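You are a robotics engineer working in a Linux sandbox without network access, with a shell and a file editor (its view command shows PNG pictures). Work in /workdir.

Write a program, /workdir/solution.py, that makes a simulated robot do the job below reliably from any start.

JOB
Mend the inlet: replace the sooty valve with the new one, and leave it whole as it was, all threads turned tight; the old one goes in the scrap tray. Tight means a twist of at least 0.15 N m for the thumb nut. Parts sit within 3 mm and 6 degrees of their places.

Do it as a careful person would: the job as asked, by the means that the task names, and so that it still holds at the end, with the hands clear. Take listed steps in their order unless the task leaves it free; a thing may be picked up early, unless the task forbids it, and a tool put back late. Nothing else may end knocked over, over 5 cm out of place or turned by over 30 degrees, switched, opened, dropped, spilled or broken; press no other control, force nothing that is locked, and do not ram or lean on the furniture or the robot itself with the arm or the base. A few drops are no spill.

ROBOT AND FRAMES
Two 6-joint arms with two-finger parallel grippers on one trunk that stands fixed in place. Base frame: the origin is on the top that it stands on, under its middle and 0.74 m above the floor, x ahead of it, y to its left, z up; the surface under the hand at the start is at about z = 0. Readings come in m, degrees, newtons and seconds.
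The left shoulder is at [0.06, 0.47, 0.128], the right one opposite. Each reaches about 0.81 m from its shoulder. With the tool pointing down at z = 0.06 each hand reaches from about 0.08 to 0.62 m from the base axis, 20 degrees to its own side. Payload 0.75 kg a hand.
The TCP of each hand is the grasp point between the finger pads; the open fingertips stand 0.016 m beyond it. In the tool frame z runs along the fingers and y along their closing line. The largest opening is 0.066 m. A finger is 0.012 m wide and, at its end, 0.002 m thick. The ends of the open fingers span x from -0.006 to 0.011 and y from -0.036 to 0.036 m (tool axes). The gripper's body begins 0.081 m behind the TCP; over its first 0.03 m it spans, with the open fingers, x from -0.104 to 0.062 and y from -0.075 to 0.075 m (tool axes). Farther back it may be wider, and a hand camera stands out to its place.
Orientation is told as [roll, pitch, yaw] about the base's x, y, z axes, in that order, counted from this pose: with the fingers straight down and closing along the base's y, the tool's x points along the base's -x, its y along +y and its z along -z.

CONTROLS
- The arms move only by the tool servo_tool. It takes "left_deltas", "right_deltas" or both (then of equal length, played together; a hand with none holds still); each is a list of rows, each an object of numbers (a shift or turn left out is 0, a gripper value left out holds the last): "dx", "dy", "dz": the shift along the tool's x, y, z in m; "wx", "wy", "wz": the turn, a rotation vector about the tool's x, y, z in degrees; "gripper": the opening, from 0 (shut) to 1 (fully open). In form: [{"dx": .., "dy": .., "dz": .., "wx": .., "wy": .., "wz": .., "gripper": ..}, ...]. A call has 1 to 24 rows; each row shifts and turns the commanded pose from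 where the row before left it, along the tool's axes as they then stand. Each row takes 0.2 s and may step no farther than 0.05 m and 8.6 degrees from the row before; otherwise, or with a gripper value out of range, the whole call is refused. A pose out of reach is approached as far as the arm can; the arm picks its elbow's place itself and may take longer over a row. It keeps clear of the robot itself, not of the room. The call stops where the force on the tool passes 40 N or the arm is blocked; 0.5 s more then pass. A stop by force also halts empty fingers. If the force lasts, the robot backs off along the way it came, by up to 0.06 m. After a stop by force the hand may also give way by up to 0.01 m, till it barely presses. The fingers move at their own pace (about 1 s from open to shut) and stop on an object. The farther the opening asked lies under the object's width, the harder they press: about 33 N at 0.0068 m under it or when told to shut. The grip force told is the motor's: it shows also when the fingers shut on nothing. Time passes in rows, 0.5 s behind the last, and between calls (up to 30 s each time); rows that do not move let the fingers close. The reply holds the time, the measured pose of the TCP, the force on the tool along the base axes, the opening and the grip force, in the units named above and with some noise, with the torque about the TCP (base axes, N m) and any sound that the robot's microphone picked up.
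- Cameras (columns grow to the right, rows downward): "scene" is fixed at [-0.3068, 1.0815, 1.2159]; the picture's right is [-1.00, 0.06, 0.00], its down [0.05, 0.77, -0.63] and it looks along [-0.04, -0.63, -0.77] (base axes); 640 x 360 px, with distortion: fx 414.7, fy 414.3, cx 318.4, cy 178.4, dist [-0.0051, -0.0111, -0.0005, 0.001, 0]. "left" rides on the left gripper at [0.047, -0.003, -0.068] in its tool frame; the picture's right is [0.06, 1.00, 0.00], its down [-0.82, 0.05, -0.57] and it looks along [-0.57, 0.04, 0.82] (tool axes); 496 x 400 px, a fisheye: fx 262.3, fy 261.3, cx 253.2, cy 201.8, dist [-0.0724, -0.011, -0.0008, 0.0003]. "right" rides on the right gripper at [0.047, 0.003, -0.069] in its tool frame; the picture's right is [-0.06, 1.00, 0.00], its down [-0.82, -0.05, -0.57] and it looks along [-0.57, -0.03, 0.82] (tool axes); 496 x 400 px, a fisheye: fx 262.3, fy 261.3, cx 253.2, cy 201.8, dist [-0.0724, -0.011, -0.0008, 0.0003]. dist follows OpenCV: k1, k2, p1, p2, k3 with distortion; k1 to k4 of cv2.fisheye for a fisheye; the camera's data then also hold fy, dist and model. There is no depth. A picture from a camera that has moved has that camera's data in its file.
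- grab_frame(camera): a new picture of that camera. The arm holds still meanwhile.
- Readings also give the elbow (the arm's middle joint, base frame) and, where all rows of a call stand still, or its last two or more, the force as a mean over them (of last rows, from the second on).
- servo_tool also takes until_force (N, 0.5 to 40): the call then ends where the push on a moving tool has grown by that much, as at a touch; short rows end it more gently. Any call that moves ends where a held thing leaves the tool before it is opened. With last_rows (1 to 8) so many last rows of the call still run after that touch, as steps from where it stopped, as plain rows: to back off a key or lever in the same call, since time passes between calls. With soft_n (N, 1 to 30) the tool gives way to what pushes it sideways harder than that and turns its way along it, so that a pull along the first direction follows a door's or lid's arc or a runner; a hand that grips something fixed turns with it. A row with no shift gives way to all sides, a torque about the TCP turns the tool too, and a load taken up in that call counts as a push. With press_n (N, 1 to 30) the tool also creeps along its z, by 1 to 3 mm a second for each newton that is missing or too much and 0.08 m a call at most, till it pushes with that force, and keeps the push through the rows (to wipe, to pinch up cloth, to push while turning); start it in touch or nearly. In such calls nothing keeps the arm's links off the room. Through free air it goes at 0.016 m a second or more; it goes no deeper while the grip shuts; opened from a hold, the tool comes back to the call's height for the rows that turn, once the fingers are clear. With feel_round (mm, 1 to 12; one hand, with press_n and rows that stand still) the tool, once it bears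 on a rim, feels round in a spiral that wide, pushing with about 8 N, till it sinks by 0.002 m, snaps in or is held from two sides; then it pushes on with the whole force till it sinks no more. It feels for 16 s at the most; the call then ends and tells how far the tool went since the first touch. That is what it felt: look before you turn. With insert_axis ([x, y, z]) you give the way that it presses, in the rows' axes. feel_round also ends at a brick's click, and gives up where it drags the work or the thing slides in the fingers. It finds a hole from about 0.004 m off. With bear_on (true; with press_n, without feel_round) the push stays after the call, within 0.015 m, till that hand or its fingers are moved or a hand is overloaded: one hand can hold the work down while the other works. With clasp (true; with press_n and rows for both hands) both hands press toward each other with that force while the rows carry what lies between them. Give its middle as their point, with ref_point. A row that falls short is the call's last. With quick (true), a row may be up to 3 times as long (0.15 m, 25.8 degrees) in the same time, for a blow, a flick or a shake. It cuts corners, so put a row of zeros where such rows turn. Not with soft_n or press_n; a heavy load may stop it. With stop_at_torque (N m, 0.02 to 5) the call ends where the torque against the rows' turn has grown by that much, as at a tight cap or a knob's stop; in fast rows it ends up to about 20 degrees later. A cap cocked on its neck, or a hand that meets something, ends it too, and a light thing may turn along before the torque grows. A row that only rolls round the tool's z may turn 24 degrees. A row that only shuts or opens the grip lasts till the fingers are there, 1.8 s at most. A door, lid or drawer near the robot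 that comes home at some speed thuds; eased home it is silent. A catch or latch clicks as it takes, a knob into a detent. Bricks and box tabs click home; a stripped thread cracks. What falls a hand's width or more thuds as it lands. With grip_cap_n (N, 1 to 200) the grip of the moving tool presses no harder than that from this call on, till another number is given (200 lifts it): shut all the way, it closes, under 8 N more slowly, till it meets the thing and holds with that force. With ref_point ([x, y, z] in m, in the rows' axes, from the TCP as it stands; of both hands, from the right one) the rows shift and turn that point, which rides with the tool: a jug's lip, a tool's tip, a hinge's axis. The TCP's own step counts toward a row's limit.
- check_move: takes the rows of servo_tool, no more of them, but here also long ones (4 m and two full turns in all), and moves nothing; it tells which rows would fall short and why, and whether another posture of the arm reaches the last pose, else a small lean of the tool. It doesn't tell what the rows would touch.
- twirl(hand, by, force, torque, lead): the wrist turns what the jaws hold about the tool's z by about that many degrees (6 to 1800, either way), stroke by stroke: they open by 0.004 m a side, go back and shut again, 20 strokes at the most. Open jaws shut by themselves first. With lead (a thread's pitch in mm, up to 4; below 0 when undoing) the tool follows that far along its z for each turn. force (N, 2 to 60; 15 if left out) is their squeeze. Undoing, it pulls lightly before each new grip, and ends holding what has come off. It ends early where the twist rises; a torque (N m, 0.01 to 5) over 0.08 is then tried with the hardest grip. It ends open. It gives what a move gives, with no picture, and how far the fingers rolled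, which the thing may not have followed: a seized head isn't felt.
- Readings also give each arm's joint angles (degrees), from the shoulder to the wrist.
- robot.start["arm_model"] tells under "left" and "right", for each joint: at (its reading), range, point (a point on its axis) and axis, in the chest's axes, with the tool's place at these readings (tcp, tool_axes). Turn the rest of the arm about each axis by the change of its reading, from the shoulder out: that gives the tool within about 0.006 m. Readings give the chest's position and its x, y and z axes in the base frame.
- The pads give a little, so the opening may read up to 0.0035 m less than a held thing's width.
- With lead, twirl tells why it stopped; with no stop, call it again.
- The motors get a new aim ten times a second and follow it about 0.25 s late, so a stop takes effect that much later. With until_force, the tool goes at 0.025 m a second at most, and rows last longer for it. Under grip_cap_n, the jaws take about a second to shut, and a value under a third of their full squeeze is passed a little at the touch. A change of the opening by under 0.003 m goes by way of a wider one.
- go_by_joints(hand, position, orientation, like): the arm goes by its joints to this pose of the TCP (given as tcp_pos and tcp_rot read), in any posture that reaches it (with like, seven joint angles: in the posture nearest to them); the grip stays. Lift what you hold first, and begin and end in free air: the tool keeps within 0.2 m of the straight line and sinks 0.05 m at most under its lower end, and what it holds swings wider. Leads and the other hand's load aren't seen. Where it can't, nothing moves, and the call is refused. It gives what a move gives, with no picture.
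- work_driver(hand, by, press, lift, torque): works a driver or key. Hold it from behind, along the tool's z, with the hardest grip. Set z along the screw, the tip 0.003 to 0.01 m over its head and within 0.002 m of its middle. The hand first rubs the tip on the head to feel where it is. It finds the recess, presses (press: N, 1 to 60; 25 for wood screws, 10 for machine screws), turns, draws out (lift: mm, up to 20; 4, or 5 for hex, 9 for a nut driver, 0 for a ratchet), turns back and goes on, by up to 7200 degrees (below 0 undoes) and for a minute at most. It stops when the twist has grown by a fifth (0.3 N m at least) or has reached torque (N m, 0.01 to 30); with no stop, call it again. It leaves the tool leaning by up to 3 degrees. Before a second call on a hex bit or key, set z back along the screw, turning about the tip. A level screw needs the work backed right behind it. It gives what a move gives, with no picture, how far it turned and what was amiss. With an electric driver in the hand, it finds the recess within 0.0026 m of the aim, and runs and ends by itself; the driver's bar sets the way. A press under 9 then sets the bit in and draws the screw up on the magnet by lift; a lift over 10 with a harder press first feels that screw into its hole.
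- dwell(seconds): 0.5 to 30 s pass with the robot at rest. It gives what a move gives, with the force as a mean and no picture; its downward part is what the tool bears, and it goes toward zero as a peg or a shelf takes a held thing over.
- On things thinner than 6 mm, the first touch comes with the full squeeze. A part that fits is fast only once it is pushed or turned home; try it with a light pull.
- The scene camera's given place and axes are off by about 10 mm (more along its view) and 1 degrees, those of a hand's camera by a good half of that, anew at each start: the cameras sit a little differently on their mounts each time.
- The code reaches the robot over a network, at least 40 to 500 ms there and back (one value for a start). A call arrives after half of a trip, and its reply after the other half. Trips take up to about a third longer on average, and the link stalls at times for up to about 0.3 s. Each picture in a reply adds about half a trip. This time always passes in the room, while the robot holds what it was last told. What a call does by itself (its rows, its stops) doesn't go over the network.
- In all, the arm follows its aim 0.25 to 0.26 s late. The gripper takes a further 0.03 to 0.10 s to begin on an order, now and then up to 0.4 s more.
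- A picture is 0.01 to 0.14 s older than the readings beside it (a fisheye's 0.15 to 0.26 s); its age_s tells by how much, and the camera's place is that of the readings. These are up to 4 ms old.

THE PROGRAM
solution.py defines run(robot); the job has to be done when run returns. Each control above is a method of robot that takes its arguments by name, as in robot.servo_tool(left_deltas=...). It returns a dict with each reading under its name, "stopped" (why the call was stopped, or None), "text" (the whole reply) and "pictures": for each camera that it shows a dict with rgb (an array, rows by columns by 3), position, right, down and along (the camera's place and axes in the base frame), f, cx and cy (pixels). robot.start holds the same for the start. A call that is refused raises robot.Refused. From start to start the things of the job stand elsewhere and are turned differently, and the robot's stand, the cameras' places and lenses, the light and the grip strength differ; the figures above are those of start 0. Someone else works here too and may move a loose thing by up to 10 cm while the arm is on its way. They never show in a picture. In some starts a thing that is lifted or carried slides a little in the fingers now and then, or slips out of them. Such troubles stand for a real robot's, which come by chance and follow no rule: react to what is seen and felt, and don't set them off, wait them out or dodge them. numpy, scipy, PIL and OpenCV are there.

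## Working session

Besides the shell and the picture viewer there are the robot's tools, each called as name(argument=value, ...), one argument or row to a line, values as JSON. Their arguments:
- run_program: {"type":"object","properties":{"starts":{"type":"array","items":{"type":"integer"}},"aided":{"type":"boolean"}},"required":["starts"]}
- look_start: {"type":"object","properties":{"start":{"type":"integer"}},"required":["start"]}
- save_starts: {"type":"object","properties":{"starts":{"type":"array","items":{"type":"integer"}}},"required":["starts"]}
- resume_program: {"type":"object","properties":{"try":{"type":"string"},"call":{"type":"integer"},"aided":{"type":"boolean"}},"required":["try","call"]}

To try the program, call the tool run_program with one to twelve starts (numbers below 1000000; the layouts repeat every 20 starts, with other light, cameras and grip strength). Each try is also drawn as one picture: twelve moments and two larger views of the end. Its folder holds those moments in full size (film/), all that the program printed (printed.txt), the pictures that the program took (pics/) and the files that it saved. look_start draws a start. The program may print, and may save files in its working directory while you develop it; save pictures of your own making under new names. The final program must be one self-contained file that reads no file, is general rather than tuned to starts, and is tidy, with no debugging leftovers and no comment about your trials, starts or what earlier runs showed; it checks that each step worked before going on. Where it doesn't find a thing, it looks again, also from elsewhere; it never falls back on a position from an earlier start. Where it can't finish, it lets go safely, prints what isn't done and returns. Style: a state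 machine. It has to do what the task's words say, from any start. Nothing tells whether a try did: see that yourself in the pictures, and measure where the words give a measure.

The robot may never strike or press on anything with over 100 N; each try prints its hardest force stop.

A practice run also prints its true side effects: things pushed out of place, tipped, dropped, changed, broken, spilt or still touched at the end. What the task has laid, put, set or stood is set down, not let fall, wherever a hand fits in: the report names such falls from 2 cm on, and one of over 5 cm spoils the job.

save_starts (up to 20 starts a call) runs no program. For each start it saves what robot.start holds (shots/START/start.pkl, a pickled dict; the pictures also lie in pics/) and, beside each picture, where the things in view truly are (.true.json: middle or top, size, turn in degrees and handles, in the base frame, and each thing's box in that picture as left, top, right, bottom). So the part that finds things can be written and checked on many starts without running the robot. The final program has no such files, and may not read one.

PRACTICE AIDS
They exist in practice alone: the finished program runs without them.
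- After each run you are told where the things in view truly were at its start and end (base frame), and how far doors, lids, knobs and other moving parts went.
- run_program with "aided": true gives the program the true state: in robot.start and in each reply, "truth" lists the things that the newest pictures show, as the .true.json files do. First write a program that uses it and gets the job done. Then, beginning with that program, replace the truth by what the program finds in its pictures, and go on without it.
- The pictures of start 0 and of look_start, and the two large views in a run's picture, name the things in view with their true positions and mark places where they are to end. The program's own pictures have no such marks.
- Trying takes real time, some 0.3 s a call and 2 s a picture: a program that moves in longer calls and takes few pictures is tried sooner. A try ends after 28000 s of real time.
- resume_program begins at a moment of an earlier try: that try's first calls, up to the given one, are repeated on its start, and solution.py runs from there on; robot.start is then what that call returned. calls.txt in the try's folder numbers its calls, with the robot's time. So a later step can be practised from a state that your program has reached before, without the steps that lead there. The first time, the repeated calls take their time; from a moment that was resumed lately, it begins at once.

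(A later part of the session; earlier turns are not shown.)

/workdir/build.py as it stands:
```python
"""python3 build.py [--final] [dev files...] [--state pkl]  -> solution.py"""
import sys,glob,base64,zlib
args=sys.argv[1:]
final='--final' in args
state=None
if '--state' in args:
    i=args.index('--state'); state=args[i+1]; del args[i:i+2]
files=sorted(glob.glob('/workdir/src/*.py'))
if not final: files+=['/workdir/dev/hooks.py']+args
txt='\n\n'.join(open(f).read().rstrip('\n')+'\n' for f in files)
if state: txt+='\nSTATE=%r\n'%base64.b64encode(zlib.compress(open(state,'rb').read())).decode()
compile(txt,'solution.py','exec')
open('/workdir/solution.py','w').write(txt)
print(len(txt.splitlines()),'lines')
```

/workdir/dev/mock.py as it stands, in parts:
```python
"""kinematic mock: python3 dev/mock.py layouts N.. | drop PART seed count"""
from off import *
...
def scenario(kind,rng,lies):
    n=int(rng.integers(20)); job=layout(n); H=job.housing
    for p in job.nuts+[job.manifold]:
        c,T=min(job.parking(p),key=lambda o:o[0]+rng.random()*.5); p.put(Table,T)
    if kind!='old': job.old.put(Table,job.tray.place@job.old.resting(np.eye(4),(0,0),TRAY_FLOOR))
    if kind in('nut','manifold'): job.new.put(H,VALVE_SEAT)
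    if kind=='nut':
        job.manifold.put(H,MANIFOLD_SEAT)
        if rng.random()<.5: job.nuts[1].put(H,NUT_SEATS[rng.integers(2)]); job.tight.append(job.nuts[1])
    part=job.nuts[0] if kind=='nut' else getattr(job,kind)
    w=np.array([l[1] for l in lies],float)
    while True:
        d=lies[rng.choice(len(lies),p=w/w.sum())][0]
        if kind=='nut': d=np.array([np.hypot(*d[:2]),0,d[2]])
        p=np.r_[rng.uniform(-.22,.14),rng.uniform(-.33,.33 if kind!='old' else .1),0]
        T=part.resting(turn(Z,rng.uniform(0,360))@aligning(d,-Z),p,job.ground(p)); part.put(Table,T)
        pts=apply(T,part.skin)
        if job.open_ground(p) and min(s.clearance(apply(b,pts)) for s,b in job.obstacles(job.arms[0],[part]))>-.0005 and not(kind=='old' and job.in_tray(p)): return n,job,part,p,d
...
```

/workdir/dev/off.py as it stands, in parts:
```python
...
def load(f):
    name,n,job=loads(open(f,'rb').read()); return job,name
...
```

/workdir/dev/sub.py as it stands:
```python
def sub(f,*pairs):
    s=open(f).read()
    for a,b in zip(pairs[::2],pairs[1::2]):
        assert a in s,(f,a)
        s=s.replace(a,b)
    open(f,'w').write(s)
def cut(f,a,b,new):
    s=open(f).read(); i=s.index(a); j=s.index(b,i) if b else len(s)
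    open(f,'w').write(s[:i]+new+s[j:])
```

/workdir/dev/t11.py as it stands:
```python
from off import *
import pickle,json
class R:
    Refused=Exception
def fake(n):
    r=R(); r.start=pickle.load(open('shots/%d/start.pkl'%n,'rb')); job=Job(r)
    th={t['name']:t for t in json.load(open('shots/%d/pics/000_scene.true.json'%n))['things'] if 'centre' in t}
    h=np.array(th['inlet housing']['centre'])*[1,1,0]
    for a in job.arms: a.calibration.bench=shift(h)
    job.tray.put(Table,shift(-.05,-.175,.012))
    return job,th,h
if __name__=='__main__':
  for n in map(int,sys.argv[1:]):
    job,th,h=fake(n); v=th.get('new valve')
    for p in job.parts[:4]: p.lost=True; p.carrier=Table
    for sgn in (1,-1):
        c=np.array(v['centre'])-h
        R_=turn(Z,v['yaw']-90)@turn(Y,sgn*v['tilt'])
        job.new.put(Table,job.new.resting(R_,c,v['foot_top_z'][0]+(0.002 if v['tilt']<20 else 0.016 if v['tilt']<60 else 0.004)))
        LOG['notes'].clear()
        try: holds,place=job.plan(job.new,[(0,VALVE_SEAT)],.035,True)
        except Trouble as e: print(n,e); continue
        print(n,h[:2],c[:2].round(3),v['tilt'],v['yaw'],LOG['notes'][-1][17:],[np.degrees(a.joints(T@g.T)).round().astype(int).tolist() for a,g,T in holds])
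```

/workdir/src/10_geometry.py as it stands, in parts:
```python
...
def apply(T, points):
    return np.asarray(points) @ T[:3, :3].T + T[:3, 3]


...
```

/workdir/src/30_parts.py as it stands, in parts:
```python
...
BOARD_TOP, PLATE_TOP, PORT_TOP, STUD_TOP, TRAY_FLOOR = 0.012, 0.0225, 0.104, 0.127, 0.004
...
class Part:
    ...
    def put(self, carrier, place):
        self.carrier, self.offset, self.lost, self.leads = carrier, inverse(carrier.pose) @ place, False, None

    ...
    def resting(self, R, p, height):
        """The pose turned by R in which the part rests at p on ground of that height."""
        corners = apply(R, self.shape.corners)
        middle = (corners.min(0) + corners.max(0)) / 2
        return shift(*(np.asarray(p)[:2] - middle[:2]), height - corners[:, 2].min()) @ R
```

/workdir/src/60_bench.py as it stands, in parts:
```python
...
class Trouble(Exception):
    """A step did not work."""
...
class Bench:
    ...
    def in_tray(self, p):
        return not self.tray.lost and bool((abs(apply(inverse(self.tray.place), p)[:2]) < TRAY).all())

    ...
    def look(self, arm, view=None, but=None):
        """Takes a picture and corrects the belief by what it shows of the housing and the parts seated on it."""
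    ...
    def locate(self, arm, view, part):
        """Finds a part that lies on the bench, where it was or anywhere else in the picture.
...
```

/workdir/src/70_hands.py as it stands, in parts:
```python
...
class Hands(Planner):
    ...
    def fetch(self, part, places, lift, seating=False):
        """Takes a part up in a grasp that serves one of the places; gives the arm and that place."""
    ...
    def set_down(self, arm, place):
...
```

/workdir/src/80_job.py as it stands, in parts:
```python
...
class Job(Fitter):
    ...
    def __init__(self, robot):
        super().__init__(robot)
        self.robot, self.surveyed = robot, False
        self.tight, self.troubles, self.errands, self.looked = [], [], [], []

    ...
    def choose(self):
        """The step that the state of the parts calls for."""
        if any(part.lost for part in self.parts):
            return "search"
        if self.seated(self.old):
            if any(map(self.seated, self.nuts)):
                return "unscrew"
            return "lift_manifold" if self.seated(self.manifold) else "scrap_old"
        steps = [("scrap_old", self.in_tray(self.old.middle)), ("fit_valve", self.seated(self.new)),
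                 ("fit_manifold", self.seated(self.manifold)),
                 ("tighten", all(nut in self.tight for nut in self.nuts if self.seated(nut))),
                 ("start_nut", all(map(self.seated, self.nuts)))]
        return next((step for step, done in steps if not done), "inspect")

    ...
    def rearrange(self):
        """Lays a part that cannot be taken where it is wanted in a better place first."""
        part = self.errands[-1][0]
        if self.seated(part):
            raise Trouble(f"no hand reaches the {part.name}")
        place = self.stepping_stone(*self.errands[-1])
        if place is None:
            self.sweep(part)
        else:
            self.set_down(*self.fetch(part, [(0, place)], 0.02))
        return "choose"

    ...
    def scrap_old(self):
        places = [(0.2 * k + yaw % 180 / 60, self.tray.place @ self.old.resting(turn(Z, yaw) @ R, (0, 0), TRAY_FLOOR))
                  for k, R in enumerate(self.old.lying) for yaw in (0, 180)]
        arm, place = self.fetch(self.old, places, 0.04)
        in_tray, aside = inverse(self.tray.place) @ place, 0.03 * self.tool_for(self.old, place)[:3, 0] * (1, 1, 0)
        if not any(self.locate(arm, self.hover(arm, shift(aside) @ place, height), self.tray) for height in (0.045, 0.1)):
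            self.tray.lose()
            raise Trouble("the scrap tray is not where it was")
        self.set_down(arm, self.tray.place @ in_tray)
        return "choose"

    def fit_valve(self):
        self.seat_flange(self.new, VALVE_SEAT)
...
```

```bash
cd /workdir && grep -v " fit " runs/016_start6/notes.txt | cut -c1-150
```

```text
0 == find_bench
0 == survey
3 look r 196/222 corr [1.5 -1.7 -0.3 0.1 0.6 0.4] slid [0. 0. 0.] at [0 -79 238]
5 look r 201/235 corr [-0.3 0.1 1.1 -0.3 0. -0.1] slid [0. 0. 0.] at [-2 -59 203]
8 look l 200/225 corr [-5.1 7.6 2. -1.8 -1.1 -1.9] slid [0. 0. 0.] at [13 57 238]
10 look l 208/245 corr [-0.4 0.2 -0.5 0.1 0. 0.1] slid [0. 0. 0.] at [0 59 193]
10 == search
13 look r 102/122 corr [-2.3 0.3 1.9 0.1 -0.1 0.1] slid [0. 0. 0.] at [-111 -273 230]
13 found scrap tray True [-47. -173.2 11.3 -0.2 -0.2 0.5]
13 == search
16 look l 110/127 corr [-5.8 -0.6 0.4 0.1 0. -0.1] slid [0. 0. 0.] at [-94 269 228]
16 found new valve True [-114.1 56.3 35.9 0.1 -2.3 -16.8]
16 == unscrew
16 plan thumb nut left g10 [-0. 38. 117.] to [-210. 240. 0.] cpu 0.4
18 look l 208/240 corr [1.7 -0.7 0.4 -0.3 -0.2 0.1] slid [0. 0. 0.] at [3 38 186]
25 look l 182/269 corr [-0.3 0.1 -0.2 0. 0.1 0.] slid [0.1 0. 0.] at [0 38 147]
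25 gauge 0.2
26 grip 0.0192 [0. 0. -1.4] 0.04
32 grip 0.0202 [-0.6 0.3 0.9] 0.02
36 grip 0.0202 [0. -0.1 1.3] 0.02
40 look l 182/263 corr [0. 0.1 -0.2 0. 0. 0.] slid [0. 0. 0.] at [0 38 152]
40 gauge 3.0
41 grip 0.0202 [-0.5 0.4 1.1] 0.02
45 grip 0.0202 [-0.3 0.4 0.7] -0.03
49 grip 0.0202 [-0.4 0.2 0.4] -0.03
53 look l 181/263 corr [-0.1 0. -0.3 0. 0. 0.1] slid [0.1 0. 0.] at [0 38 153]
53 gauge 5.5
57 grip 0.0202 [0.5 -0.2 0.6] 0.01
61 grip 0.0202 [-0.5 0.1 -0.1] -0.03
63 pull [-0.1 -0.3 3.1] 0.0202 0.0
65 look l 150/169 corr [0.1 0. 0.2 0. 0. 0.] slid [-0.5 -0.1 0.] at [0 38 171]
65 hold 0.0202 [0.4 0. 0.6 0.3 0.5 0.]
68 look l 2/8 corr [0. 0. 0. 0. 0. 0.] slid [0. 0. 0.] at [-208 239 51]
68 hold 0.0202 [0.1 -0.1 0.9 -0.2 0.5 -0.1]
72 set down thumb nut [1.2 -3.2 0.3 -0.6 -0.3 0.]
75 look l 4/11 corr [0. 0. 0. 0. 0. 0.] slid [0. 0. 0.] at [-210 241 69]
75 lies thumb nut [0.1 -1.4 0.1 0.7 0. -0.6]
75 == unscrew
75 plan thumb nut right g2 [-0. -38. 117.] to [-165. -160. 0.] cpu 0.4
78 look r 181/219 corr [0.5 0.3 -0.8 0. 0. 0.] slid [0. -0.1 0.] at [0 -41 179]
83 look r 187/239 corr [0.2 0.2 0.2 0.1 0. 0.] slid [-0.1 -0.1 0.] at [1 -38 148]
83 gauge -0.1
85 grip 0.0192 [-0.1 0.3 -0.7] 0.0
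89 grip 0.0205 [-0.2 0. 1.2] 0.0
93 grip 0.0192 [-0.1 0.3 -0.8] -0.02
97 look r 194/245 corr [0. 0. -0.2 0. 0. -0.1] slid [-0.1 -0.1 0.] at [0 -39 146]
97 gauge 2.6
99 grip 0.0205 [0.1 -0.7 1.3] 0.0
103 grip 0.0205 [0.1 0.5 1.7] -0.01
110 grip 0.0192 [-0.1 0.2 -1.] 0.01
114 look r 185/231 corr [0. 0.1 0. 0. 0. 0.1] slid [-0.1 -0.1 0.] at [0 -37 157]
114 gauge 5.1
117 grip 0.0205 [0. -0.1 2.5] -0.01
121 grip 0.0205 [0.1 0. 1.5] 0.05
125 grip 0.0205 [0.1 0.6 1.] 0.0
127 pull [-0.4 -1.1 4.1] 0.0205 0.0
129 look r 111/153 corr [0. 0.1 0.2 0.1 0. 0.] slid [0. 0.4 0.] at [-1 -40 176]
129 hold 0.0205 [0. 0. 1.8 0.2 0.4 0.]
132 look r 41/47 corr [-0.5 -1. -1.2 -0.1 0.1 0.1] slid [0. 0. 0.] at [-166 -160 52]
132 hold 0.0205 [-0.2 0.1 2. 0. 0. 0.2]
137 set down thumb nut [0.4 0.8 -0.2 0.2 -0.1 0.1]
140 look r 46/51 corr [-0.5 -0.5 0.4 0.1 0. 0.1] slid [0. 0.1 0.] at [-165 -161 73]
140 lies thumb nut [0. -0.2 -0.1 -0.5 0.4 -0.9]
140 == lift_manifold
140 plan manifold left g56 [-1. 0. 111.] to [14. 330. 0.] cpu 0.2
143 look l 171/201 corr [-0.1 -0.2 1.1 -0.1 -0.1 -0.1] slid [0.1 -0.2 0.] at [-6 -2 169]
146 close 0.023 0.026
150 look l 80/80 corr [0. -0.2 -0.1 0. 0. 0.] slid [0. 0.1 0.] at [-12 2 183]
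150 hold 0.0227 [-0.6 0. -1.2 0.2 -0.3 0.3]
152 look l 0/0 corr [0. 0. 0. 0. 0. 0.] slid [0. 0. 0.] at [4 327 46]
152 hold 0.0227 [-0.6 0.1 -1.2 0.1 -0.3 0.3]
156 set down manifold [1. -1.9 1.2 -0.4 -0.3 -0.1]
159 look l 0/0 corr [0. 0. 0. 0. 0. 0.] slid [0. 0. 0.] at [5 329 64]
159 lies manifold [0. -1.7 0.2 -0.1 0.1 -0.1]
159 == scrap_old
159 plan sooty valve right g65 [-0. 0. 104.] to [-47. -173. 41.] cpu 2.1
162 look r 172/177 corr [1.1 0.1 0.9 0.3 -0.1 0.] slid [0. 0.1 0.] at [3 -16 147]
166 close 0.0454 0.046
170 look r 36/40 corr [0. 0.1 -0.1 0. 0. 0.] slid [0. 0. 0.] at [0 2 151]
170 hold 0.0451 [0. 0. -1.7 0. -0.4 0.1]
173 look r 9/9 corr [0. 0. 0. 0. 0. 0.] slid [0. 0. 0.] at [-47 -199 100]
173 hold 0.0451 [0. 0. -1.7 -0.1 -0.3 0.2]
175 look r 29/33 corr [0. -0.3 -0.7 0. 0. 0.] slid [0. 0. 0.] at [-51 -176 69]
175 hold 0.0451 [0. 0. -1.7 0.1 -0.3 0.1]
178 set down sooty valve [1.9 1.8 1.9 0.4 -0.5 -0.1]
181 look r 33/39 corr [0.2 0.2 -0.1 0. 0. 0.] slid [0. 0. 0.] at [-49 -188 89]
181 lies sooty valve [2.6 5.3 0.9 -1.3 -0.4 0.1]
181 == fit_valve
181 plan new valve left g58 [-114. 56. 36.] to [-0. 0. 104.] cpu 1.6
185 look l 50/52 corr [-0.8 -0.5 -0.3 0. 0. -0.1] slid [0. 0. 0.] at [-113 65 82]
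189 close 0.0454 0.046
192 look l 42/50 corr [0.1 -0.1 -0.4 0.1 0. 0.] slid [0. 0. 0.] at [-115 56 70]
192 hold 0.0451 [-0.8 0.2 -0.1 0.9 -0.2 -0.2]
194 look l 31/35 corr [1.4 0.5 0.7 -0.1 -0.2 -0.1] slid [0.2 0. -0.2] at [-3 -43 182]
196 look l 23/23 corr [0. 0. 0.2 0. 0. 0.] slid [0. 0. 0.] at [-1 -3 147]
196 hold 0.0451 [-0.8 0.2 0. 1. -0.2 -0.2]
198 look l 23/23 corr [0. 0. 0. 0. 0. 0.] slid [0. 0. 0.] at [-1 -2 146]
198 hold 0.0451 [-0.8 0.2 0. 1.1 -0.3 -0.2]
199 over [0.2 -0.1 5.8 0. 0. 0.]
201 look l 27/27 corr [-0.1 0. 0. 0. 0. 0.] slid [0.1 0. 0.] at [0 -2 136]
201 hold 0.0451 [-0.8 0.2 0. 1. -0.3 -0.2]
201 seen [0.4 -0.4 -3.4 -0.3 -0.3 0.1] felt -3.4
204 home [0.5 -0.3 0.3 -0.4 -0.2 0.1]
207 look l 88/95 corr [0.1 0.1 0.1 -0.1 0. 0.] slid [0.1 -0.2 0.] at [-2 8 152]
207 == fit_manifold
207 plan manifold left g56 [15. 328. 0.] to [0. -0. 111.] cpu 0.6
209 look l 0/0 corr [0. 0. 0. 0. 0. 0.] slid [0. 0. 0.] at [8 327 68]
214 close 0.0237 0.026
217 look l 0/0 corr [0. 0. 0. 0. 0. 0.] slid [0. 0. 0.] at [2 330 49]
217 hold 0.0234 [0.1 0.1 0.2 -0.2 0.1 -0.1]
220 look l 91/93 corr [-0.2 -0.8 0.9 0. -0.3 -0.1] slid [0. 0.1 0.] at [-9 -1 161]
220 hold 0.0234 [0.1 0.1 0.2 -0.3 0.1 -0.1]
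221 look l 71/72 corr [0. 0. 0. 0. 0. 0.] slid [0. 0. 0.] at [-9 -1 161]
223 look l 91/94 corr [-0.1 0. 0. 0. 0. 0.] slid [0. 0. 0.] at [-9 0 153]
223 hold 0.0234 [0.1 0.1 0.2 -0.2 0.1 -0.1]
226 over [-0.2 0.3 3. 0.1 0. -0.1]
228 look l 90/92 corr [-0.1 0. 0.1 0. 0. 0.] slid [0.2 -0.1 -0.1] at [-10 0 148]
228 hold 0.0234 [0.1 0.1 0.2 -0.3 0.1 -0.1]
228 seen [-1.2 0.5 -5.6 0.1 -0.1 -0.1] felt -5.8
231 home [-0.3 -0.2 0.2 -0.3 -0.2 -0.1]
234 look l 70/76 corr [0.1 -0.1 -0.3 0. 0. 0.] slid [-0.1 0. 0.] at [-10 1 182]
234 == start_nut
234 plan thumb nut left g10 [-210. 239. 0.] to [0. 38. 117.] cpu 1.5
237 look l 19/23 corr [-0.4 1.1 -1. 0.1 0.1 0.1] slid [0. 0. 0.] at [-208 238 72]
241 close 0.0192 0.022
244 look l 16/20 corr [0. 0. 0. 0. 0. 0.] slid [0. 0. 0.] at [-212 241 54]
244 hold 0.0189 [0.6 -0.1 -0.6 -0.5 -0.2 -0.3]
247 look l 152/169 corr [0.3 -0.4 0.2 -0.2 -0.1 0.] slid [0.1 -0.1 0.] at [-1 37 165]
247 hold 0.0189 [0.9 0. -1.1 -0.6 0. -0.1]
248 look l 53/53 corr [0. 0. 0. 0. 0. 0.] slid [0. 0. 0.] at [-1 37 165]
250 look l 155/171 corr [0.1 -0.1 -0.1 0. 0. 0.] slid [0. 0. 0.] at [1 38 157]
250 hold 0.0189 [0.7 0. -0.9 -0.9 0.2 -0.1]
254 over [0.1 -0.2 2. -0.1 -0.1 -0.1]
256 look l 154/173 corr [0. 0. -0.2 0. 0. 0.] slid [0.1 0. 0.] at [0 38 153]
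256 hold 0.0189 [0.5 0. -0.9 -0.3 0.7 -0.3]
256 seen [-0.6 -0.2 -4.2 -0.5 -0.6 0.1] felt -4.0
256 true True 0.005788232435815249
260 == tighten
260 plan thumb nut left g5 [0. 38. 122.] to [0. 38. 122.] cpu 0.6
263 look l 183/222 corr [0.1 0.1 0.4 0. 0. -0.2] slid [-0.1 -0.2 0.] at [1 38 195]
268 look l 183/239 corr [0. 0. -0.1 0. 0. 0.1] slid [-0.2 0.2 0.] at [0 39 152]
268 gauge 5.4
270 grip 0.0202 [-0.6 0.4 -0.2] -0.03
277 grip 0.0202 [-0.7 0.3 1.8] 0.0
283 grip 0.0202 [-0.4 -0.4 1.7] -0.02
289 look l 181/240 corr [0. 0. 0.1 0. 0. 0.] slid [-0.1 0.3 0.] at [0 37 152]
289 gauge 2.6
291 grip 0.0202 [-0.4 -0.2 1.3] 0.0
299 grip 0.0202 [-0.7 0.1 0.9] 0.01
305 grip 0.0202 [-0.5 -0.4 1.5] -0.01
311 look l 195/241 corr [0. 0.1 -0.1 0. 0. 0.] slid [-0.2 0.2 0.] at [-1 38 150]
311 gauge 0.3
312 grip 0.0202 [-0.4 -0.2 1.6] 0.01
315 wring [-68.5 -71.1] 0.16 0.0202
316 wring [-65.5 -68.4] 0.22 0.0202
317 wring [-62.5 -65.2] 0.28 0.0202
321 look l 169/219 corr [0.2 -0.2 0.3 -0.1 -0.1 0.] slid [0.5 -0.2 0.] at [0 37 188]
321 gauge -0.9
321 == start_nut
321 plan thumb nut right g2 [-165. -160. -0.] to [0. -38. 117.] cpu 1.7
324 look r 43/51 corr [0.2 0. -0.5 0. 0. -0.1] slid [0. 0. 0.] at [-161 -162 67]
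327 close 0.0195 0.022
330 look r 40/46 corr [0. 0. -0.3 0. 0. 0.] slid [0. 0. -0.1] at [-165 -162 53]
330 hold 0.0192 [-0.3 0.1 -0.9 -0.4 -0.2 0.1]
333 look r 147/199 corr [-0.2 -0.4 1.2 0. 0. -0.3] slid [-0.2 -0.3 0.] at [1 -36 167]
333 hold 0.0192 [-0.4 0.1 -0.8 -0.5 0.2 0.5]
334 look r 97/127 corr [0. 0. 0. 0. 0. 0.] slid [0.1 0.1 0.] at [1 -36 167]
336 look r 161/222 corr [0.1 -0.1 0.3 0. 0. 0.] slid [0. 0. 0.] at [0 -37 157]
336 hold 0.0192 [-0.7 0.1 -0.5 -0.3 0.6 0.5]
342 over [0.5 0.4 -0.1 0. -0.1 0.1]
344 look r 164/216 corr [0. 0. 0.4 0. 0. 0.] slid [0.1 0.2 0.1] at [1 -38 154]
344 hold 0.0192 [-0.4 0.1 -1. -0.2 1.5 0.7]
344 seen [0.9 -0.4 -3. 0.4 -1. -0.2] felt -3.9
344 true True 0.007026876665417611
348 == tighten
348 plan thumb nut right g9 [0. -38. 123.] to [0. -38. 123.] cpu 0.4
351 look r 133/185 corr [-0.3 -0.1 -0.1 -0.1 0. 0.5] slid [0.1 -0.2 0.1] at [-5 -45 193]
359 look r 195/290 corr [0.2 0.3 -0.4 0. -0.1 -0.6] slid [0.1 0. 0.2] at [0 -38 152]
359 gauge 5.2
360 grip 0.0192 [-0.2 -0.2 -0.9] 0.04
368 grip 0.0195 [0. -0.2 -0.8] 0.02
374 grip 0.0192 [0. -0.2 -1.3] -0.01
380 look r 204/293 corr [0.1 0. -0.2 0. 0. 0.1] slid [-0.2 -0.2 0.] at [0 -38 148]
380 gauge 2.7
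382 grip 0.0195 [0. -0.3 -0.7] -0.03
388 grip 0.0205 [0.2 -0.3 -0.1] -0.01
394 grip 0.0205 [0.8 -0.1 -0.4] -0.02
400 look r 195/287 corr [-0.1 0. 0.2 0. 0. 0.1] slid [0.2 0. 0.] at [0 -38 148]
400 gauge 0.1
401 grip 0.0192 [0.2 0.1 -0.7] 0.01
404 wring [-30.6 -32.1] 0.18 0.0192
405 wring [-27.6 -29.5] 0.19 0.0192
406 wring [-24.6 -26.5] 0.17 0.0192
407 wring [-21.6 -23.7] 0.21 0.0192
408 wring [-18.6 -21.1] 0.26 0.0192
409 wring [-15.6 -18.1] 0.27 0.0189
413 look r 180/235 corr [-0.3 -0.5 -0.4 -0.2 0.1 0.1] slid [0. -0.7 -0.1] at [0 -40 184]
413 gauge -0.9
413 == inspect
415 look r 93/103 corr [0. -0.2 0.9 0.2 -0.2 0.] slid [0.1 0. 0.1] at [-50 -176 202]
```

View /workdir/runs/016_start6/film.png

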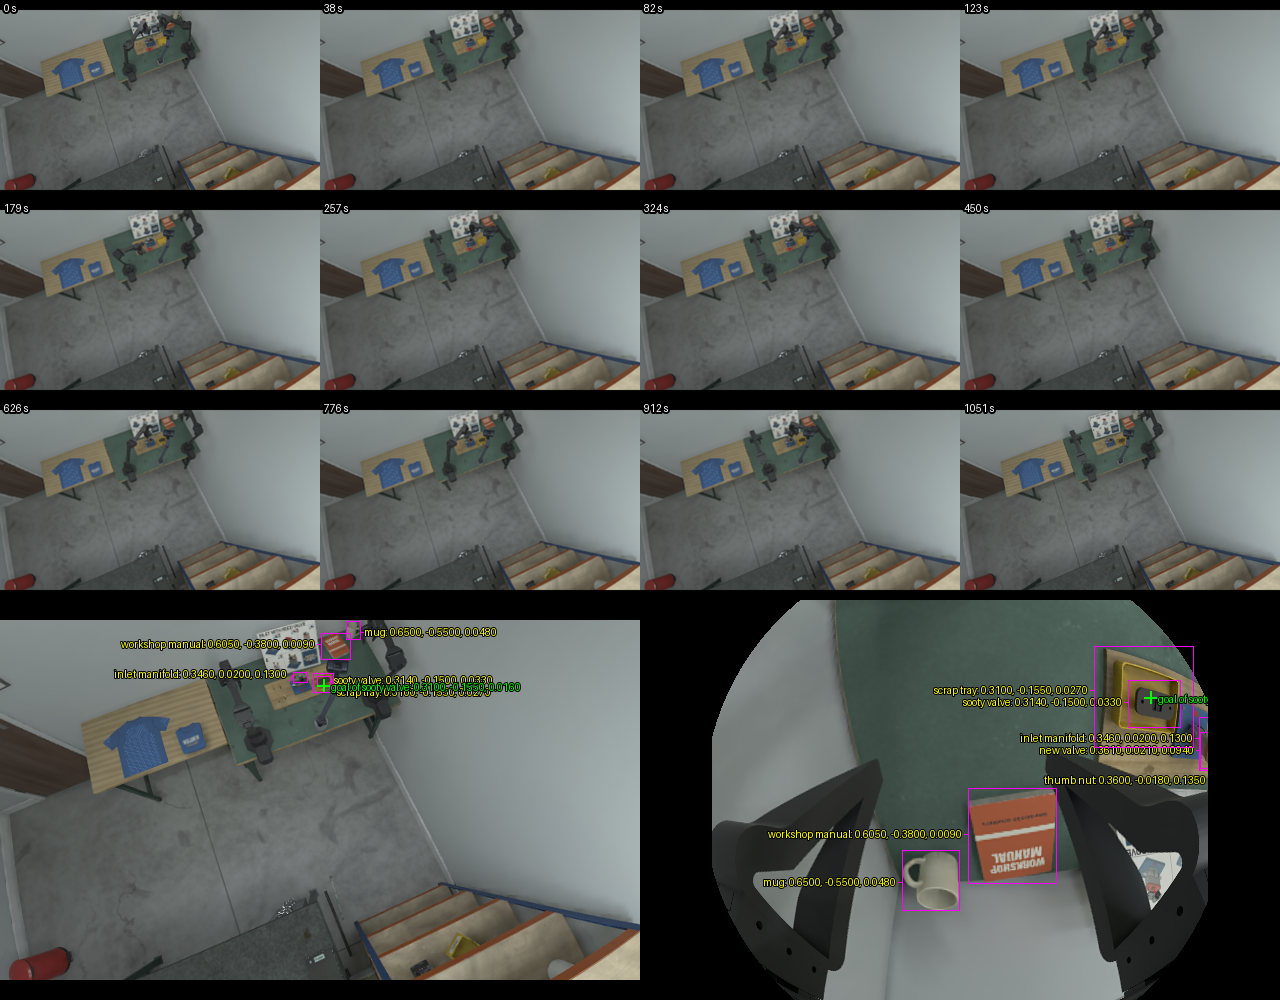

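```bash
cd /workdir
python3 - <<'E'
import json,glob
for n in range(20):
    for f in glob.glob('shots/%d/pics/*scene*.true.json'%n):
        t=json.load(open(f))
        t=t if isinstance(t,list) else t.get('things',t)
        for x in t:
            if x.get('name')=='new valve': print(n,{k:v for k,v in x.items() if k in('yaw','tilt','turn')},end=' ')
E
echo; ls runs/016_start6/pics | head -80 | tr '\n' ' '; sed -n 1,60p dev/show.py
```

```text
0 {'yaw': -173.0, 'tilt': 5} 1 {'yaw': -6.0, 'tilt': 51} 2 {'yaw': 110.0, 'tilt': 80} 3 {'yaw': 43.0, 'tilt': 51} 4 {'yaw': 152.0, 'tilt': 51} 5 {'yaw': 158.0, 'tilt': 6} 6 {'yaw': 74.0, 'tilt': 0} 7 {'yaw': 174.0, 'tilt': 80} 8 {'yaw': 106.0, 'tilt': 4} 9 {'yaw': -166.0, 'tilt': 0} 10 {'yaw': 30.0, 'tilt': 51} 11 {'yaw': -92.0, 'tilt': 51} 12 {'yaw': -130.0, 'tilt': 51} 13 {'yaw': 137.0, 'tilt': 51} 14 {'yaw': 119.0, 'tilt': 0} 15 {'yaw': -142.0, 'tilt': 51} 16 {'yaw': 100.0, 'tilt': 51} 17 {'yaw': -85.0, 'tilt': 0} 18 {'yaw': -177.0, 'tilt': 0} 19 {'yaw': -97.0, 'tilt': 80} 
000_left.json 000_left.png 000_right.json 000_right.png 000_scene.json 000_scene.png 004_right.json 004_right.png 007_right.json 007_right.png 011_left.json 011_left.png 015_left.json 015_left.png 019_right.json 019_right.png 023_left.json 023_left.png 026_left.json 026_left.png 035_left.json 035_left.png 056_left.json 056_left.png 073_left.json 073_left.png 088_left.json 088_left.png 092_left.json 092_left.png 100_left.json 100_left.png 104_right.json 104_right.png 110_right.json 110_right.png 126_right.json 126_right.png 146_right.json 146_right.png 163_right.json 163_right.png 167_right.json 167_right.png 176_right.json 176_right.png 179_left.json 179_left.png 187_left.json 187_left.png 189_left.json 189_left.png 197_left.json 197_left.png 200_right.json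 200_right.png 209_right.json 209_right.png 212_right.json 212_right.png 214_right.json 214_right.png 221_right.json 221_right.png 225_left.json 225_left.png 233_left.json 233_left.png 235_left.json 235_left.png 237_left.json 237_left.png 239_left.json 239_left.png 243_left.json 243_left.png 249_left.json 249_left.png 251_left.json 251_left.png """python3 dev/show.py RUN ids [-s scale] [-c cols] [-k crop] : pictures with the last fits drawn"""
import sys,glob,pickle,cv2,numpy as np,argparse
sys.path.insert(0,'/workdir/dev')
from mont import mont
a=argparse.ArgumentParser();a.add_argument('run');a.add_argument('ids',nargs='*');a.add_argument('-c',type=int,default=3);a.add_argument('-s',type=float,default=1.3);a.add_argument('-k',type=int,nargs=4);a.add_argument('-n',action='store_true');a.add_argument('-o',default='tmp/m.png');a.add_argument('-m',type=int,default=3)
a=a.parse_args()
d=sorted(glob.glob('runs/%s*'%a.run))[0]
L=pickle.load(open(d+'/log.pkl','rb'))
fs=sorted(glob.glob(d+'/pics/*.png'),key=lambda f:int(f.split('/')[-1].split('_')[0]))
num=lambda f:int(f.split('/')[-1].split('_')[0])
calls=[c[0] for c in L['calls'] if c[1]=='grab_frame'];fs=[f for f in fs if num(f)>0];order=dict(zip(fs,calls));fs=list(order);num=order.get
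if a.ids: fs=[f for i in a.ids for f in fs if int(i.split('-')[0])<=num(f)<=int(i.split('-')[-1])]
ims=[];s=a.s
for f in fs:
    im=cv2.resize(cv2.imread(f),None,fx=s,fy=s,interpolation=cv2.INTER_CUBIC)
    F=[x for x in L['fits'] if x['id'] and x['id'][0]==num(f) and x.get('keep',True)][-a.m:]
    if not a.n:
      for x in F:
        for p in x['all']: cv2.circle(im,tuple(((p+.5)*s-.5).round().astype(int)),1,(255,0,255),-1)
        for p,e in zip(x['px'],x['misses']): cv2.circle(im,tuple(((p+.5)*s-.5).round().astype(int)),1,(0,255,0) if abs(e)<1 else (0,255,255) if e>0 else (0,0,255),-1)
    if a.k: im=im[int(a.k[1]*s):int(a.k[3]*s),int(a.k[0]*s):int(a.k[2]*s)].copy()
    cv2.putText(im,str(num(f))+f.split('_')[-1][0]+' '+' '.join('%d/%d'%(x['good'],x['sought']) for x in F),(3,14),0,0.5,(0,255,255),1)
    ims.append(im)
mont(ims,a.o,a.c)
```

```bash
cd /workdir && python3 dev/show.py 016 162 181 185 207 -n -c 2 -s 1.5 && python3 - <<'E'
import pickle,numpy as np
L=pickle.load(open('/workdir/runs/016_start6/log.pkl','rb'))
for n,name,k,c in L['calls']:
    if n in (162,185,207,415):
        for t in c.get('truth',[]): 
            if 'valve' in t['name'] and 'leaf' not in t['name'] and 'board' not in t['name']: print(n,t)
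E
```

```text
162 {'name': 'new valve', 'centre': [0.246, 0.077, 0.029], 'size': [0.1, 0.046, 0.033], 'yaw': 74.0, 'tilt': 0, 'foot_top_z': [0.012, 0.045]}
162 {'name': 'sooty valve', 'centre': [0.36, 0.021, 0.095], 'size': [0.1, 0.046, 0.033], 'yaw': -90.0, 'tilt': 0, 'foot_top_z': [0.078, 0.111]}
185 {'name': 'new valve', 'centre': [0.246, 0.077, 0.029], 'size': [0.1, 0.046, 0.033], 'yaw': 74.0, 'tilt': 0, 'foot_top_z': [0.012, 0.045]}
185 {'name': 'sooty valve', 'centre': [0.314, -0.151, 0.033], 'size': [0.1, 0.046, 0.033], 'yaw': -90.0, 'tilt': 0, 'foot_top_z': [0.016, 0.049]}
207 {'name': 'new valve', 'centre': [0.36, 0.021, 0.095], 'size': [0.1, 0.046, 0.033], 'yaw': 90.0, 'tilt': 0, 'foot_top_z': [0.078, 0.111]}
207 {'name': 'sooty valve', 'centre': [0.314, -0.151, 0.033], 'size': [0.1, 0.046, 0.033], 'yaw': -90.0, 'tilt': 0, 'foot_top_z': [0.016, 0.049]}
415 {'name': 'new valve', 'centre': [0.361, 0.021, 0.094], 'size': [0.1, 0.046, 0.033], 'yaw': 90.0, 'tilt': 0, 'foot_top_z': [0.078, 0.111]}
415 {'name': 'sooty valve', 'centre': [0.314, -0.15, 0.033], 'size': [0.1, 0.046, 0.033], 'yaw': -90.0, 'tilt': 0, 'foot_top_z': [0.016, 0.049]}
```

View /workdir/tmp/m.png

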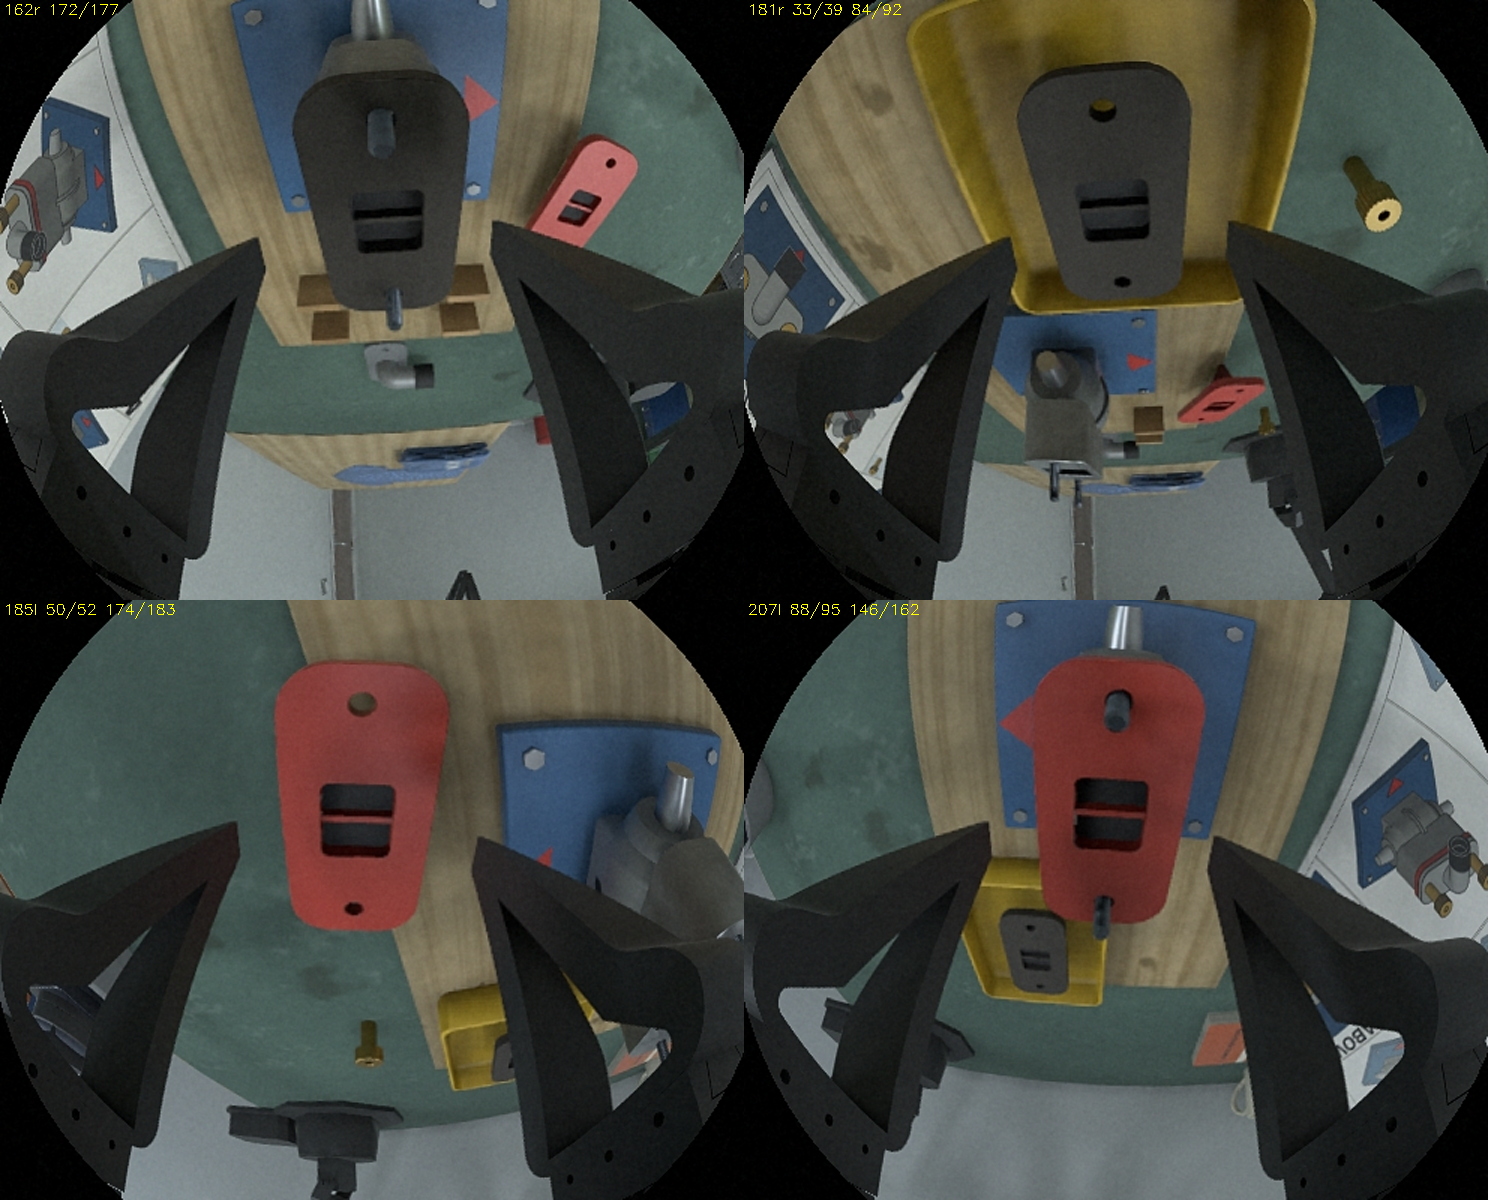

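```bash
cd /workdir && python3 - <<'E'
import sys; sys.path.insert(0,'dev')
from sub import *
sub('src/80_job.py',
'self.robot, self.surveyed = robot, False','self.robot, self.surveyed, self.laid = robot, False, False',
'steps = [("scrap_old", self.in_tray(self.old.middle)),','steps = [("scrap_old", self.laid and self.in_tray(self.old.middle)),',
'''            raise Trouble(f"no hand reaches the {part.name}")
''','''            raise Trouble(f"no hand reaches the {part.name}")
        if part is self.old and self.in_tray(part.middle):
            self.laid = True
            return "choose"
''',
'''        arm, place = self.fetch(self.old, places, 0.04)
''','''        self.laid = False
        arm, place = self.fetch(self.old, places, 0.04)
''',
'''        self.set_down(arm, self.tray.place @ in_tray)
''','''        self.set_down(arm, self.tray.place @ in_tray)
        self.locate(arm, self.look(arm), self.tray)
        self.laid = all(map(self.in_tray, apply(self.old.place, 0.9 * self.old.shape.corners)))
''')
sub('dev/mock.py',"job.old.put(Table,job.tray.place@job.old.resting(np.eye(4),(0,0),TRAY_FLOOR))","job.old.put(Table,job.tray.place@job.old.resting(np.eye(4),(0,0),TRAY_FLOOR)); job.laid=True")
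E
cd dev && python3 mock.py layouts 7 && cd .. && python3 build.py
```

```text
7 [-0.21  0.03] 0.33 0.42 0.44 0.36 0.51 0.43 0.36 0.44 | [70 -160 12] [70 -330 0] [-151 280 0] [ 23s
2062 lines
```

run_program(
  starts=[7,8,9,10,11,12],
  aided=true,
)

```text
start 7: the program ran to its end; ended at 1063 s after 457 calls; force stops 0; side effects: none; picture: runs/017_start7/film.png
truly, at the start (base frame, m): new valve middle [0.229, 0.234, 0.021], turned 174.0 degrees; inlet manifold middle [0.195, -0.03, 0.13], turned -90.0 degrees; thumb nut middle [0.21, 0.008, 0.135], turned -90.0 degrees; thumb nut middle [0.21, -0.068, 0.135], turned -90.0 degrees; sooty valve middle [0.21, -0.03, 0.094], turned -90.0 degrees; scrap tray top [0.16, -0.205, 0.016], turned -90.0 degrees; inlet housing middle [0.21, -0.03, 0.07], turned -90.0 degrees; reed valve leaflet middle [0.454, -0.088, 0.133], turned -93.0 degrees; scrap tray middle [0.16, -0.205, 0.027], turned -90.0 degrees; reed valve board middle [0.21, -0.03, 0.021], turned -90.0 degrees
truly, at the end (base frame, m): new valve middle [0.211, -0.029, 0.094], turned -90.0 degrees; inlet manifold middle [0.196, -0.029, 0.13], turned -90.0 degrees; sooty valve middle [0.162, -0.203, 0.033], turned -90.0 degrees; scrap tray top [0.16, -0.204, 0.016], turned -90.0 degrees; workshop manual middle [0.455, -0.43, 0.009], turned -84.0 degrees; mug middle [0.5, -0.6, 0.048], turned -130.0 degrees; scrap tray middle [0.16, -0.204, 0.027], turned -90.0 degrees
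Done: the new valve is in, both nuts are tight and the sooty valve lies in the scrap tray.
calls 457 pics 77 cpu 95

start 8: the program ran to its end; ended at 1124 s after 485 calls; force stops 0; side effects: none; picture: runs/017_start8/film.png
truly, at the start (base frame, m): new valve middle [0.236, 0.267, 0.029], turned 106.0 degrees; inlet manifold middle [0.295, 0.02, 0.13], turned -90.0 degrees; thumb nut middle [0.31, 0.058, 0.135], turned -90.0 degrees; thumb nut middle [0.31, -0.018, 0.135], turned -90.0 degrees; sooty valve middle [0.31, 0.02, 0.094], turned -90.0 degrees; scrap tray top [0.26, -0.155, 0.016], turned -90.0 degrees; scrap tray middle [0.26, -0.155, 0.027], turned -90.0 degrees; inlet housing middle [0.31, 0.02, 0.07], turned -90.0 degrees; reed valve board middle [0.31, 0.02, 0.021], turned -90.0 degrees; reed valve leaflet middle [0.56, 0.017, 0.133], turned -93.0 degrees
truly, at the end (base frame, m): new valve middle [0.311, 0.021, 0.094], turned -90.0 degrees; inlet manifold middle [0.297, 0.021, 0.13], turned -90.0 degrees; thumb nut middle [0.31, 0.058, 0.135], turned 38.0 degrees; thumb nut middle [0.311, -0.018, 0.135], turned -3.0 degrees; sooty valve middle [0.26, -0.151, 0.033], turned -90.0 degrees; scrap tray top [0.26, -0.155, 0.016], turned -90.0 degrees; workshop manual middle [0.555, -0.38, 0.009], turned -84.0 degrees; mug middle [0.6, -0.55, 0.048], turned -130.0 degrees; scrap tray middle [0.26, -0.155, 0.027], turned -90.0 degrees
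fit_valve: the left arm was stopped: stopped in row 8 (left hand): the held thing left the tool; the commanded pose is now the measured one
Done: the new valve is in, both nuts are tight and the sooty valve lies in the scrap tray.
calls 485 pics 81 cpu 90

start 9: the program ran to its end; ended at 1020 s after 466 calls; force stops 0; side effects: none; picture: runs/017_start9/film.png
truly, at the start (base frame, m): new valve middle [0.112, 0.092, 0.017], turned -166.0 degrees; inlet manifold middle [0.245, 0.02, 0.13], turned -90.0 degrees; thumb nut middle [0.26, 0.058, 0.135], turned -90.0 degrees; thumb nut middle [0.26, -0.018, 0.135], turned -90.0 degrees; sooty valve middle [0.26, 0.02, 0.094], turned -90.0 degrees; scrap tray top [0.21, -0.155, 0.016], turned -90.0 degrees; inlet housing middle [0.26, 0.02, 0.07], turned -90.0 degrees; scrap tray middle [0.21, -0.155, 0.027], turned -90.0 degrees; reed valve board middle [0.26, 0.02, 0.021], turned -90.0 degrees; reed valve leaflet middle [0.505, 0.021, 0.133], turned -93.0 degrees
truly, at the end (base frame, m): new valve middle [0.26, 0.02, 0.094], turned 90.0 degrees; inlet manifold middle [0.245, 0.02, 0.13], turned -90.0 degrees; thumb nut middle [0.26, 0.058, 0.135], turned 59.0 degrees; thumb nut middle [0.26, -0.018, 0.135], turned 117.0 degrees; sooty valve middle [0.212, -0.153, 0.033], turned -90.0 degrees; scrap tray top [0.21, -0.155, 0.016], turned -90.0 degrees; workshop manual middle [0.505, -0.38, 0.009], turned -84.0 degrees; mug middle [0.55, -0.55, 0.048], turned -130.0 degrees; scrap tray middle [0.21, -0.155, 0.027], turned -90.0 degrees
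Done: the new valve is in, both nuts are tight and the sooty valve lies in the scrap tray.
calls 466 pics 78 cpu 71

start 10: the program ran to its end; ended at 1374 s after 551 calls; force stops 0; side effects: none; picture: runs/017_start10/film.png
truly, at the start (base frame, m): new valve middle [0.38, 0.165, 0.024], turned 30.0 degrees; inlet manifold middle [0.345, 0.02, 0.13], turned -90.0 degrees; thumb nut middle [0.36, 0.058, 0.135], turned -90.0 degrees; thumb nut middle [0.36, -0.018, 0.135], turned -90.0 degrees; sooty valve middle [0.36, 0.02, 0.094], turned -90.0 degrees; scrap tray top [0.31, -0.155, 0.016], turned -90.0 degrees; scrap tray middle [0.31, -0.155, 0.027], turned -90.0 degrees; inlet housing middle [0.36, 0.02, 0.07], turned -90.0 degrees; reed valve board middle [0.36, 0.02, 0.021], turned -90.0 degrees; reed valve leaflet middle [0.614, 0.015, 0.133], turned -89.0 degrees
truly, at the end (base frame, m): new valve middle [0.361, 0.021, 0.094], turned 90.0 degrees; inlet manifold middle [0.346, 0.021, 0.13], turned -90.0 degrees; thumb nut middle [0.361, 0.059, 0.135], turned 113.0 degrees; thumb nut middle [0.499, -0.101, 0.009], turned -142.0 degrees; sooty valve middle [0.314, -0.151, 0.033], turned -90.0 degrees; scrap tray top [0.31, -0.154, 0.016], turned -90.0 degrees; scrap tray middle [0.31, -0.154, 0.027], turned -90.0 degrees; workshop manual middle [0.605, -0.38, 0.009], turned -84.0 degrees; mug middle [0.65, -0.55, 0.048], turned -130.0 degrees
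tighten: a thumb nut is not seen on its stud
rearrange: no hand can get at the thumb nut as it lies
rearrange: no hand can get at the thumb nut as it lies
rearrange: no hand can get at the thumb nut as it lies
rearrange: no hand can get at the thumb nut as it lies
rearrange: no hand can get at the thumb nut as it lies
rearrange: no hand can get at the thumb nut as it lies
Not finished: the nuts have not both been tightened
calls 551 pics 110 cpu 178

start 11: the program ran to its end; ended at 1085 s after 450 calls; force stops 0; side effects: none; picture: runs/017_start11/film.png
truly, at the start (base frame, m): new valve middle [0.086, 0.134, 0.012], turned -92.0 degrees; inlet manifold middle [0.246, -0.03, 0.13], turned -90.0 degrees; thumb nut middle [0.26, 0.008, 0.135], turned -90.0 degrees; thumb nut middle [0.26, -0.068, 0.135], turned -90.0 degrees; sooty valve middle [0.26, -0.03, 0.094], turned -90.0 degrees; scrap tray top [0.21, -0.205, 0.016], turned -90.0 degrees; inlet housing middle [0.26, -0.03, 0.07], turned -90.0 degrees; scrap tray middle [0.21, -0.205, 0.027], turned -90.0 degrees; reed valve board middle [0.26, -0.03, 0.021], turned -90.0 degrees; reed valve leaflet middle [0.508, -0.009, 0.133], turned -91.0 degrees; workshop manual middle [0.505, -0.43, 0.009], turned -84.0 degrees
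truly, at the end (base frame, m): new valve middle [0.259, -0.03, 0.094], turned -90.0 degrees; inlet manifold middle [0.245, -0.03, 0.13], turned -90.0 degrees; thumb nut middle [0.26, 0.007, 0.135], turned 122.0 degrees; thumb nut middle [0.26, -0.069, 0.135], turned 81.0 degrees; sooty valve middle [0.212, -0.203, 0.033], turned -90.0 degrees; scrap tray top [0.211, -0.204, 0.016], turned -90.0 degrees; workshop manual middle [0.505, -0.43, 0.009], turned -84.0 degrees; mug middle [0.55, -0.6, 0.048], turned -130.0 degrees; scrap tray middle [0.211, -0.204, 0.027], turned -90.0 degrees
Done: the new valve is in, both nuts are tight and the sooty valve lies in the scrap tray.
calls 450 pics 71 cpu 81

start 12: the program ran to its end; ended at 1003 s after 453 calls; force stops 0; side effects: none; picture: runs/017_start12/film.png
truly, at the start (base frame, m): new valve middle [0.15, 0.164, 0.012], turned -130.0 degrees; inlet manifold middle [0.295, -0.08, 0.13], turned -90.0 degrees; thumb nut middle [0.31, -0.042, 0.135], turned -90.0 degrees; thumb nut middle [0.31, -0.118, 0.135], turned -90.0 degrees; sooty valve middle [0.31, -0.08, 0.094], turned -90.0 degrees; scrap tray top [0.26, -0.255, 0.016], turned -90.0 degrees; scrap tray middle [0.26, -0.255, 0.027], turned -90.0 degrees; inlet housing middle [0.31, -0.08, 0.07], turned -90.0 degrees; reed valve board middle [0.31, -0.08, 0.021], turned -90.0 degrees; reed valve leaflet middle [0.559, -0.029, 0.133], turned -90.0 degrees; workshop manual middle [0.555, -0.48, 0.009], turned -84.0 degrees
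truly, at the end (base frame, m): new valve middle [0.311, -0.078, 0.094], turned -90.0 degrees; inlet manifold middle [0.297, -0.078, 0.13], turned -90.0 degrees; thumb nut middle [0.311, -0.041, 0.135], turned 129.0 degrees; thumb nut middle [0.31, -0.117, 0.135], turned 123.0 degrees; sooty valve middle [0.263, -0.252, 0.033], turned -90.0 degrees; scrap tray top [0.261, -0.254, 0.016], turned -90.0 degrees; scrap tray middle [0.261, -0.254, 0.027], turned -90.0 degrees; workshop manual middle [0.555, -0.48, 0.009], turned -84.0 degrees; mug middle [0.6, -0.65, 0.048], turned -130.0 degrees; inlet housing middle [0.311, -0.079, 0.07], turned -90.0 degrees
Done: the new valve is in, both nuts are tight and the sooty valve lies in the scrap tray.
calls 453 pics 76 cpu 76
```

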